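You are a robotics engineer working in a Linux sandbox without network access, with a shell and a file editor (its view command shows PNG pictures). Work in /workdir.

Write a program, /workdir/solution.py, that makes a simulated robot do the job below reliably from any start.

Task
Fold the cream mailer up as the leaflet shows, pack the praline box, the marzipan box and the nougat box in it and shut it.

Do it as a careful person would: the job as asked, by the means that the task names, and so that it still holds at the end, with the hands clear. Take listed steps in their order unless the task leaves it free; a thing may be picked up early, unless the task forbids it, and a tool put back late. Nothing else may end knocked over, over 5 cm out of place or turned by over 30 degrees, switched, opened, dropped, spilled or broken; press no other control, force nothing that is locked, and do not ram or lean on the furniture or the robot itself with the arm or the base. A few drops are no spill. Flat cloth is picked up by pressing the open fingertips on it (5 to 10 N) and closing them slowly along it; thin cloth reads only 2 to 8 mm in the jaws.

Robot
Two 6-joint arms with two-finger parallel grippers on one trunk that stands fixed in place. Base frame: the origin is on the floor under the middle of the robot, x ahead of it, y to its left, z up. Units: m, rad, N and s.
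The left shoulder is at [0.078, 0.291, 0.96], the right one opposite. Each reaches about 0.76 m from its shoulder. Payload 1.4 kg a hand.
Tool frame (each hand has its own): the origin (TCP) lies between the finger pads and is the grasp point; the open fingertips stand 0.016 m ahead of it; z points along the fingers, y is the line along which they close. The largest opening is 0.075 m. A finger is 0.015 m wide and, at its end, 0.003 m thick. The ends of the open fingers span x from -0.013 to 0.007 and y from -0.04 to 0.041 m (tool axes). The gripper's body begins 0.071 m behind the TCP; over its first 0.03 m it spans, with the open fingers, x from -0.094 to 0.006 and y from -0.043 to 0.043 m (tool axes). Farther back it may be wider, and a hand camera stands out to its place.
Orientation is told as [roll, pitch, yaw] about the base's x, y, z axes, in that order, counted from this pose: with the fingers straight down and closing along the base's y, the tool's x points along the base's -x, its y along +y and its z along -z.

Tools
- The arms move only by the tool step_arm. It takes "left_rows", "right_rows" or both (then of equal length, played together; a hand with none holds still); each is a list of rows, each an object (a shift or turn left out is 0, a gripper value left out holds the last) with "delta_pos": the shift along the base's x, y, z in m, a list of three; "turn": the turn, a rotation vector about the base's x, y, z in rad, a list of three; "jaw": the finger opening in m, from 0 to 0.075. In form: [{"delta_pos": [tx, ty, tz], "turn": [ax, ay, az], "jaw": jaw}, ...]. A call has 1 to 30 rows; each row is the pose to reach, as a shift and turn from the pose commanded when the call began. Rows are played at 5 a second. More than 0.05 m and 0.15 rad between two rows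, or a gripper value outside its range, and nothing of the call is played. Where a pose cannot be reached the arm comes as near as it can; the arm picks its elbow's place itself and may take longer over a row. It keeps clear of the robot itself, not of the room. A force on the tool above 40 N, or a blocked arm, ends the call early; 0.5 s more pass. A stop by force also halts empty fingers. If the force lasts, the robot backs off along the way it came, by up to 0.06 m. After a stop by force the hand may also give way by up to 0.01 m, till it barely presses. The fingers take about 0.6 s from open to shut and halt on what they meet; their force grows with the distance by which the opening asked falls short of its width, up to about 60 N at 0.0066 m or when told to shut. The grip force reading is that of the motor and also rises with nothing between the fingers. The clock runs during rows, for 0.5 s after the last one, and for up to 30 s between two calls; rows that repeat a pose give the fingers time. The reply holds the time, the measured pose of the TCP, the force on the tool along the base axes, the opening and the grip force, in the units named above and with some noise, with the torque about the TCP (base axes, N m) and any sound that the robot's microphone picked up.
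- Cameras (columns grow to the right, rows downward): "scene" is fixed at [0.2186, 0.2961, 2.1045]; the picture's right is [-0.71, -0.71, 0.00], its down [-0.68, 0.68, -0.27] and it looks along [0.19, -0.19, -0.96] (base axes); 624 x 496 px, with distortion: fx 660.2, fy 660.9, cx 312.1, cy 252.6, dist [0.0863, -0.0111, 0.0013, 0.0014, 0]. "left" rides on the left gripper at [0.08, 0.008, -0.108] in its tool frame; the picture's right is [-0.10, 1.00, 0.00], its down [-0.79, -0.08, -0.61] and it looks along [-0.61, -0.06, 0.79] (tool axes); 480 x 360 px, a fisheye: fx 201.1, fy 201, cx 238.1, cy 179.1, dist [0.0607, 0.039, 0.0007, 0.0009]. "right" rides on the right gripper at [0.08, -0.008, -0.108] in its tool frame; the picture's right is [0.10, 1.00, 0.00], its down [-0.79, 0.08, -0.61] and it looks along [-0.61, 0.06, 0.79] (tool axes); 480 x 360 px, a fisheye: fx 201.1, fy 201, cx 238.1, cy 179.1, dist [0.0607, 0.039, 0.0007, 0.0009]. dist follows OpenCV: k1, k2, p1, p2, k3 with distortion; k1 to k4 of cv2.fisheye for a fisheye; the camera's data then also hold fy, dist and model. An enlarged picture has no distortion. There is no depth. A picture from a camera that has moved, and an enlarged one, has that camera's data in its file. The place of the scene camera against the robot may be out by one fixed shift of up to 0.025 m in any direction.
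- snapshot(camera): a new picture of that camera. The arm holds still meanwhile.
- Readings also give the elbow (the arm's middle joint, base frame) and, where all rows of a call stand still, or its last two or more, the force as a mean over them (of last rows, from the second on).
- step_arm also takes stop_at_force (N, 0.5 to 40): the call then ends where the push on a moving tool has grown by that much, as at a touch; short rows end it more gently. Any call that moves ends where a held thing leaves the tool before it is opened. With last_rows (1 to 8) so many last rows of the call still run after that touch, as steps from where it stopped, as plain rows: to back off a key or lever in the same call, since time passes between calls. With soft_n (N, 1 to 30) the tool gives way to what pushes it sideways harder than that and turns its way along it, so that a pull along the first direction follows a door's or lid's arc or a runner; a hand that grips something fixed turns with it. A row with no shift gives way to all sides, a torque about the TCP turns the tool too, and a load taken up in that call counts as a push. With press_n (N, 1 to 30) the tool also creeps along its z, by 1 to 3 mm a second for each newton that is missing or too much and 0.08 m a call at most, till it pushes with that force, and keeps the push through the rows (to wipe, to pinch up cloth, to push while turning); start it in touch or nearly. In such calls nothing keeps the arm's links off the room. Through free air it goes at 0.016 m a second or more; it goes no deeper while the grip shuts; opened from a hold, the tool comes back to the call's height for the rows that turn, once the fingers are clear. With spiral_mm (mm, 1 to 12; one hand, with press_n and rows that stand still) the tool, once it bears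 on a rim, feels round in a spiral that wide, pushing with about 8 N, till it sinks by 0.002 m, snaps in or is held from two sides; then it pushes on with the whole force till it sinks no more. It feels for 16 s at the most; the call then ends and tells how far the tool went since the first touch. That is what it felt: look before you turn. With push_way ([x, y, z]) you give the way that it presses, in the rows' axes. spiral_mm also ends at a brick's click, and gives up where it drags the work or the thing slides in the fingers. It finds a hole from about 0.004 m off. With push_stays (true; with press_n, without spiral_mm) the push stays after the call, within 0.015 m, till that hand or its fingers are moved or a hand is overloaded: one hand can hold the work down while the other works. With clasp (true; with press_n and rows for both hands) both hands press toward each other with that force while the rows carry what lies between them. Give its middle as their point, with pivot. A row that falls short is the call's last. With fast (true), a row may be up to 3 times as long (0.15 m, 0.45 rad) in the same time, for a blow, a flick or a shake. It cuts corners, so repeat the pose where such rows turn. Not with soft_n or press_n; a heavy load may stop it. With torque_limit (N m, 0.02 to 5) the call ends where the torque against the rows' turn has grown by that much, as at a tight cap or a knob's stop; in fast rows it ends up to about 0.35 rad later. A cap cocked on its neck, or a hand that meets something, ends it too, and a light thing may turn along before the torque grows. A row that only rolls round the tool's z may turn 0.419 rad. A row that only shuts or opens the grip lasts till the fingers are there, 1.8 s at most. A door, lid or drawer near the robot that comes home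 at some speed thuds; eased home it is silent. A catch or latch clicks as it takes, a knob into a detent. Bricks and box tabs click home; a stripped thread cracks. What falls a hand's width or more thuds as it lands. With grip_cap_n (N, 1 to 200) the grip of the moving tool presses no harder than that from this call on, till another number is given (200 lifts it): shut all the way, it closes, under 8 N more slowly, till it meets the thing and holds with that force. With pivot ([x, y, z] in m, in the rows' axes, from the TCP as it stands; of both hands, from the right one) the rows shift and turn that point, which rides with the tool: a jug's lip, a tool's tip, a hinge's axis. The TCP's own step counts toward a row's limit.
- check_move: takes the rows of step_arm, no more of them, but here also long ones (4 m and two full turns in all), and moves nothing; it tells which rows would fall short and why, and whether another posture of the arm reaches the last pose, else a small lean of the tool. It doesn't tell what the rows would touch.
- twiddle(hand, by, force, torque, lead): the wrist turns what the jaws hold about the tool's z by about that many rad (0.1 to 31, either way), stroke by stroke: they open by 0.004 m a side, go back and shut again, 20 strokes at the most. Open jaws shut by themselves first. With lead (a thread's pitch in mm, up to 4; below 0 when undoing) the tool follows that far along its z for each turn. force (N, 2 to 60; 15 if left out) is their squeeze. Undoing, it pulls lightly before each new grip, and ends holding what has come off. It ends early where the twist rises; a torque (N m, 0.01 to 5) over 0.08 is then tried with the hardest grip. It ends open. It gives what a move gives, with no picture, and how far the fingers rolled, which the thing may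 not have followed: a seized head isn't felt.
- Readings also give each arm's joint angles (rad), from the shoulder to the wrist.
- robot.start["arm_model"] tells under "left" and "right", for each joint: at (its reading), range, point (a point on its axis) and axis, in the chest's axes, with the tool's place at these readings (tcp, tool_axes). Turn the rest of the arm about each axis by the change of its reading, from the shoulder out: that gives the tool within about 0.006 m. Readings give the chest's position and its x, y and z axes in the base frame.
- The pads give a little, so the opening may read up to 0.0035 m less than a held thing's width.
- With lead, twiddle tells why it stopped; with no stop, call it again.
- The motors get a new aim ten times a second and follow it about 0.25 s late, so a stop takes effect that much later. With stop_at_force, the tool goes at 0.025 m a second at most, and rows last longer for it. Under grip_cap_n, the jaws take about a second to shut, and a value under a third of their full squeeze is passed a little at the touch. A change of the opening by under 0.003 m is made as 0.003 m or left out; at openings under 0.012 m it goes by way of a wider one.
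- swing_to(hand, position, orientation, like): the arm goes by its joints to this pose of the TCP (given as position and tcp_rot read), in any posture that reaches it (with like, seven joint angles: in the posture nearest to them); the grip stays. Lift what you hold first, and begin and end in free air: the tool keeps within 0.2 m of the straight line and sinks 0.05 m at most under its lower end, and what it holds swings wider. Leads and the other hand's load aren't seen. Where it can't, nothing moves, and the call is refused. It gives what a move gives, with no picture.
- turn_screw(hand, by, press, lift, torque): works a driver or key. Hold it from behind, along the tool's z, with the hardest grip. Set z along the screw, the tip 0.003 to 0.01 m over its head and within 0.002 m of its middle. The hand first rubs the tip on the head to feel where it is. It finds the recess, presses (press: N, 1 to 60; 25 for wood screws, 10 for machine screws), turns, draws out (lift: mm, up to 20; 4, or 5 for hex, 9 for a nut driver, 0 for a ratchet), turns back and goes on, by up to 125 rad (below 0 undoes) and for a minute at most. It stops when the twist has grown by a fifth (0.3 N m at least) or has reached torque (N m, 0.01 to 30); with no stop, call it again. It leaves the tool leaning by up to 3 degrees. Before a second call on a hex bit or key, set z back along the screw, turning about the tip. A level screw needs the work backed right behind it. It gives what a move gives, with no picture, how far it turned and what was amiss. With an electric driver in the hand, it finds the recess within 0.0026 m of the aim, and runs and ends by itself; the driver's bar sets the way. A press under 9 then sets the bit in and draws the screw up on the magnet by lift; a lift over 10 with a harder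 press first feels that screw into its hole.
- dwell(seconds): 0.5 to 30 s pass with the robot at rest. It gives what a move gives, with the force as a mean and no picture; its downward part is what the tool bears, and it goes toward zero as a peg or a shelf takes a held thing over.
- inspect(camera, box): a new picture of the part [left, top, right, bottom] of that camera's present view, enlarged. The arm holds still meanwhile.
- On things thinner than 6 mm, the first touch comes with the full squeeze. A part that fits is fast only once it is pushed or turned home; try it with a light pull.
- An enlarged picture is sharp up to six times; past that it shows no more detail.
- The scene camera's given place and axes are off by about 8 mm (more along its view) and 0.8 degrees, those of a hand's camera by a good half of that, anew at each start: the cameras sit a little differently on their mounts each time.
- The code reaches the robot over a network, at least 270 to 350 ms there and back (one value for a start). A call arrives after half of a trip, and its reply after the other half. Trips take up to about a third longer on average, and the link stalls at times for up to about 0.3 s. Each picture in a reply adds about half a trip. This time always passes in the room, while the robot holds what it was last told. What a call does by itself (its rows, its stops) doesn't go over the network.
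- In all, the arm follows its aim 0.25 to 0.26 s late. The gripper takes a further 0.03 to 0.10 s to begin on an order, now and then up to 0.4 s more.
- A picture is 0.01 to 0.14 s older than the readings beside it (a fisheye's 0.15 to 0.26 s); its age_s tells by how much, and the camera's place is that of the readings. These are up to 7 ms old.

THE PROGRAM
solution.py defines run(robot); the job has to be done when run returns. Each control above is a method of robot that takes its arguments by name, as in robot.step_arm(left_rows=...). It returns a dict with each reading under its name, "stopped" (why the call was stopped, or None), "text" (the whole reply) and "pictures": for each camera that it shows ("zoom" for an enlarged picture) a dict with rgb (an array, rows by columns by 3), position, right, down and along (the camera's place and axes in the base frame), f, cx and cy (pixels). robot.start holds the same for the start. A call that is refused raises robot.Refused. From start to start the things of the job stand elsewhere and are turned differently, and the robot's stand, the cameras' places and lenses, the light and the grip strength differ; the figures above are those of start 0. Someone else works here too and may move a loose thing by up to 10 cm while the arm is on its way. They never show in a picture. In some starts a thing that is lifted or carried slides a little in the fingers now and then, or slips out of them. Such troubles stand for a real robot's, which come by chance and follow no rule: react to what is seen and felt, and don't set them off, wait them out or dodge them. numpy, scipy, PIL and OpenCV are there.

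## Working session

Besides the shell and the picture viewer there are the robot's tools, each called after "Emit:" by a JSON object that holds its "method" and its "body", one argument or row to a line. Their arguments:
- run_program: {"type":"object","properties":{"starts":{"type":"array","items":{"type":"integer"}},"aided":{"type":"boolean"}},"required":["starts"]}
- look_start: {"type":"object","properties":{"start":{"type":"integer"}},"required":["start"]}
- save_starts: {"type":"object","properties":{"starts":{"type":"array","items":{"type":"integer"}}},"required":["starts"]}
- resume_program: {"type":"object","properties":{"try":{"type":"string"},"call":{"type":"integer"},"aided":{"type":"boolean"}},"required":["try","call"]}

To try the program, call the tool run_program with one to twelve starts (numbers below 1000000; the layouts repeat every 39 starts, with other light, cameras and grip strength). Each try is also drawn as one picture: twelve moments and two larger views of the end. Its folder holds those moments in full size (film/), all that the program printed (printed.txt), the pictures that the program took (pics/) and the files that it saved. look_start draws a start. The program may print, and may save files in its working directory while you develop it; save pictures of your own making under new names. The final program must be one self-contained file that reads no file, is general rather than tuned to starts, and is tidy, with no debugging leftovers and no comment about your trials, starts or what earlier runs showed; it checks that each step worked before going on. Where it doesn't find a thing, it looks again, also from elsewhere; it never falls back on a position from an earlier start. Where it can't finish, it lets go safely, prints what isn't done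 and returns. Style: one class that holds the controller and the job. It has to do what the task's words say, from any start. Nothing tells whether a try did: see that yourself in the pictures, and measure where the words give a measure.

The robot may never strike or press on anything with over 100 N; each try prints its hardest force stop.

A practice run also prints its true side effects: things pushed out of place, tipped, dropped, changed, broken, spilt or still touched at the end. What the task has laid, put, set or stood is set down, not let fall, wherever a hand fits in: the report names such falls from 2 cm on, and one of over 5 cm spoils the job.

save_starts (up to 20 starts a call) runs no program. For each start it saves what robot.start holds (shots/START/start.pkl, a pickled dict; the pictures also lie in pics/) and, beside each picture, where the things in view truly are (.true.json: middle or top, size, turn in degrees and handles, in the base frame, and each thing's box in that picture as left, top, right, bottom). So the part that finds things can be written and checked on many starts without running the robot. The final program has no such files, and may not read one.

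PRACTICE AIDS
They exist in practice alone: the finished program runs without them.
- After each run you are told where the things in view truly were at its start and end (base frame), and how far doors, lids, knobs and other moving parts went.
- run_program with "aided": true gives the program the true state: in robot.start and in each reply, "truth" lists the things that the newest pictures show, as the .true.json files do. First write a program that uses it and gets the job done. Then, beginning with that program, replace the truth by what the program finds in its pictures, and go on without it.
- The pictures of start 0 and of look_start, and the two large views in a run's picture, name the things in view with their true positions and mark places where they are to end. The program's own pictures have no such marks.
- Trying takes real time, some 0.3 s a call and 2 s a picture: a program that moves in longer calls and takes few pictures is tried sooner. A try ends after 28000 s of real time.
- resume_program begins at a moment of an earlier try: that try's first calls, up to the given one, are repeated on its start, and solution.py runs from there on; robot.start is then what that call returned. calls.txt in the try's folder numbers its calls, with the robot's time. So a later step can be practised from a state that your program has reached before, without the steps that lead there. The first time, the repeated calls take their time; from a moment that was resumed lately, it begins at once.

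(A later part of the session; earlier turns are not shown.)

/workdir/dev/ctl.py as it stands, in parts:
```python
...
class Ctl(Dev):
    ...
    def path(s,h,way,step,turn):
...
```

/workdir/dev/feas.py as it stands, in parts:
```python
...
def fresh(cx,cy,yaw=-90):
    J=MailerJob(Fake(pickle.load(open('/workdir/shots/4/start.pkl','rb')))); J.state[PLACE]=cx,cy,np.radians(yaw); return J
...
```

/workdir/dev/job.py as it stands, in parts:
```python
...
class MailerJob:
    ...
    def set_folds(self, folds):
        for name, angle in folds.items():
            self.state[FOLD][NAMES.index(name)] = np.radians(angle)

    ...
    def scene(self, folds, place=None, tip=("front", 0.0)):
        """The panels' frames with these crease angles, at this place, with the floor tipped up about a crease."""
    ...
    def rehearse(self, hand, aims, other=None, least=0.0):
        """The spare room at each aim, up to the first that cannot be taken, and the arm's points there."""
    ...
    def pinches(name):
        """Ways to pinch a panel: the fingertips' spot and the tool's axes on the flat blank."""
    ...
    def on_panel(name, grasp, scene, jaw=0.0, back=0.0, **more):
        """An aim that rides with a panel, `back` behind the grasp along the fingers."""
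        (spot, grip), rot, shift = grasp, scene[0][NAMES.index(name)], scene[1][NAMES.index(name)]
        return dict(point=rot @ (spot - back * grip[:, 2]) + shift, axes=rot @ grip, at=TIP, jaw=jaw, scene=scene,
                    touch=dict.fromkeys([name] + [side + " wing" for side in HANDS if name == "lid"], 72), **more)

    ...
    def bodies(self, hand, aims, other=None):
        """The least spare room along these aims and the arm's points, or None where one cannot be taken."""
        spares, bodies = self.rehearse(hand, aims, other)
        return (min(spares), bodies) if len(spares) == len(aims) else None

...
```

View /tmp/m.png

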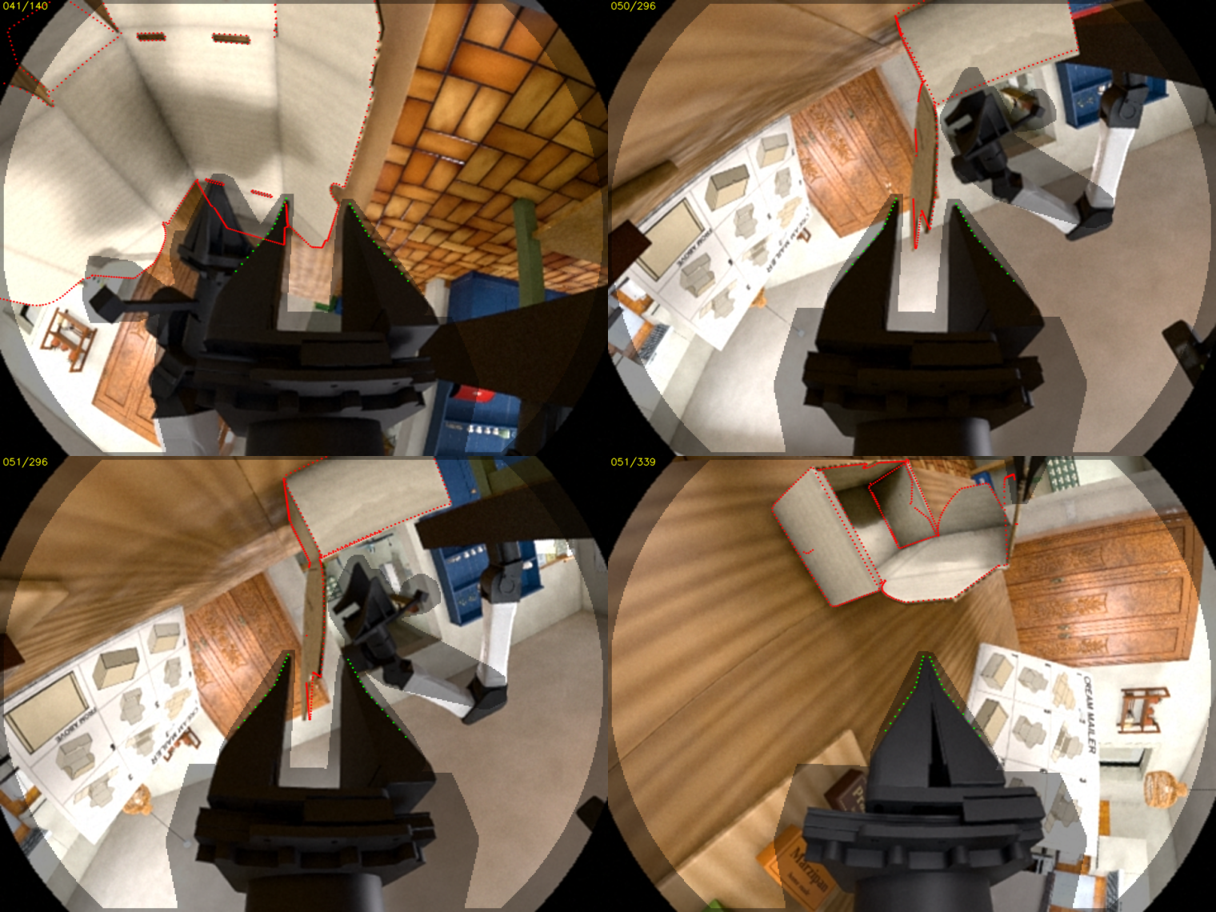

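```bash
cd /workdir
cat > /tmp/f12.py <<'E'
import sys; sys.path.insert(0,'/workdir/dev')
from feas import *
for cx,cy,yaw in((.42,.2,-90),(.42,.1,-90),(.38,.1,-90),(.38,.2,-90),(.42,.2,-105),(.42,.1,-105)):
  J=fresh(cx,cy,yaw); J.set_folds({'back':86,'lid':-31,'right back ear':-38,'left back ear':-38})
  for h in HANDS:
    o=''
    for a in(32,40,48,56,64):
        best=(0,None); n=0
        for gr in J.pinches('front'):
            if J.bodies(h,[J.on_panel('front',gr,J.scene({'front':a}),OPEN,b) for b in(.045,0)]):
                sp=J.rehearse(h,[J.on_panel('front',gr,J.scene({'front':x}),.003) for x in range(a,150,8)])[0]; top=a+8*(len(sp)-1); n+=top>=88
                if top>best[0]: best=(top,g(gr[0][:1]*1000)+'/'+g(gr[1][:1,2]*100))
        o+=f' | {a}: {n} {best[0]} {best[1]}'
    print(cx,cy,yaw,h[0],o)
E
python3 /tmp/f12.py
```

```text
0.42 0.2 -90 l  | 32: 0 0 None | 40: 0 0 None | 48: 15 120 49/13 | 56: 21 120 49/13 | 64: 61 120 -43/61
0.42 0.2 -90 r  | 32: 0 0 None | 40: 0 0 None | 48: 14 120 51/-71 | 56: 15 120 51/-71 | 64: 15 120 51/-71
0.42 0.1 -90 l  | 32: 0 0 None | 40: 0 0 None | 48: 28 120 51/50 | 56: 34 120 -38/87 | 64: 47 120 -38/87
0.42 0.1 -90 r  | 32: 0 0 None | 40: 0 0 None | 48: 29 120 38/-50 | 56: 30 120 38/-50 | 64: 30 120 38/-50
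0.38 0.1 -90 l  | 32: 0 0 None | 40: 0 0 None | 48: 0 0 None | 56: 26 120 -1/26 | 64: 35 120 50/61
0.38 0.1 -90 r  | 32: 0 0 None | 40: 0 0 None | 48: 0 0 None | 56: 19 120 57/-26 | 64: 33 120 57/-26
0.38 0.2 -90 l  | 32: 0 0 None | 40: 0 0 None | 48: 0 0 None | 56: 16 120 49/13 | 64: 25 120 50/26
0.38 0.2 -90 r  | 32: 0 0 None | 40: 0 0 None | 48: 0 0 None | 56: 6 120 26/-79 | 64: 19 120 43/-61
0.42 0.2 -105 l  | 32: 0 0 None | 40: 1 112 -8/50 | 48: 6 120 30/-26 | 56: 28 120 49/0 | 64: 67 120 49/0
0.42 0.2 -105 r  | 32: 0 0 None | 40: 0 0 None | 48: 7 120 12/-61 | 56: 14 120 12/-61 | 64: 14 120 12/-61
0.42 0.1 -105 l  | 32: 0 0 None | 40: 0 32 -38/50 | 48: 18 120 -8/50 | 56: 61 120 -8/50 | 64: 63 120 -8/50
0.42 0.1 -105 r  | 32: 0 0 None | 40: 0 0 None | 48: 17 120 6/-38 | 56: 26 120 57/-26 | 64: 26 120 57/-26
```

```bash
cd /workdir; ls; ls dev runs | head -100; wc -l dev/job.py
```

```text
dev
pics
runs
shots
solution.py
start0
dev:
__pycache__
ang.py
cal.pkl
ctl.py
dry.py
exp.py
feas.py
job.py
job_ctx4.py
job_ctx5.py
job_ctx9.py
layouts.pkl
layouts.py
lib.py
log.py
mont.py
off.py
plot.py
replay.py
vis.py
vtest.py

runs:
003_start4
004_start4
005_start4
006_start4
007_start4
008_start4
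009_start4
010_start4
011_start4
012_start4
013_start23
013_start4
014_start23
014_start4
015_start23
015_start4
016_start4
017_start4
018_start4
019_start4
020_start12
021_start12
022_start12
023_start12
024_start12
025_start12
026_start12
027_start12
028_start12
029_start12
030_start12
031_start12
032_start12
033_start12
034_start12
035_start12
036_start12
037_start12
038_start12
039_start12
040_start12
041_start12
042_start12
043_start12
044_start12
045_start12
046_start12
047_start12
048_start12
049_start12
050_start12
051_start12
1622 dev/job.py
```

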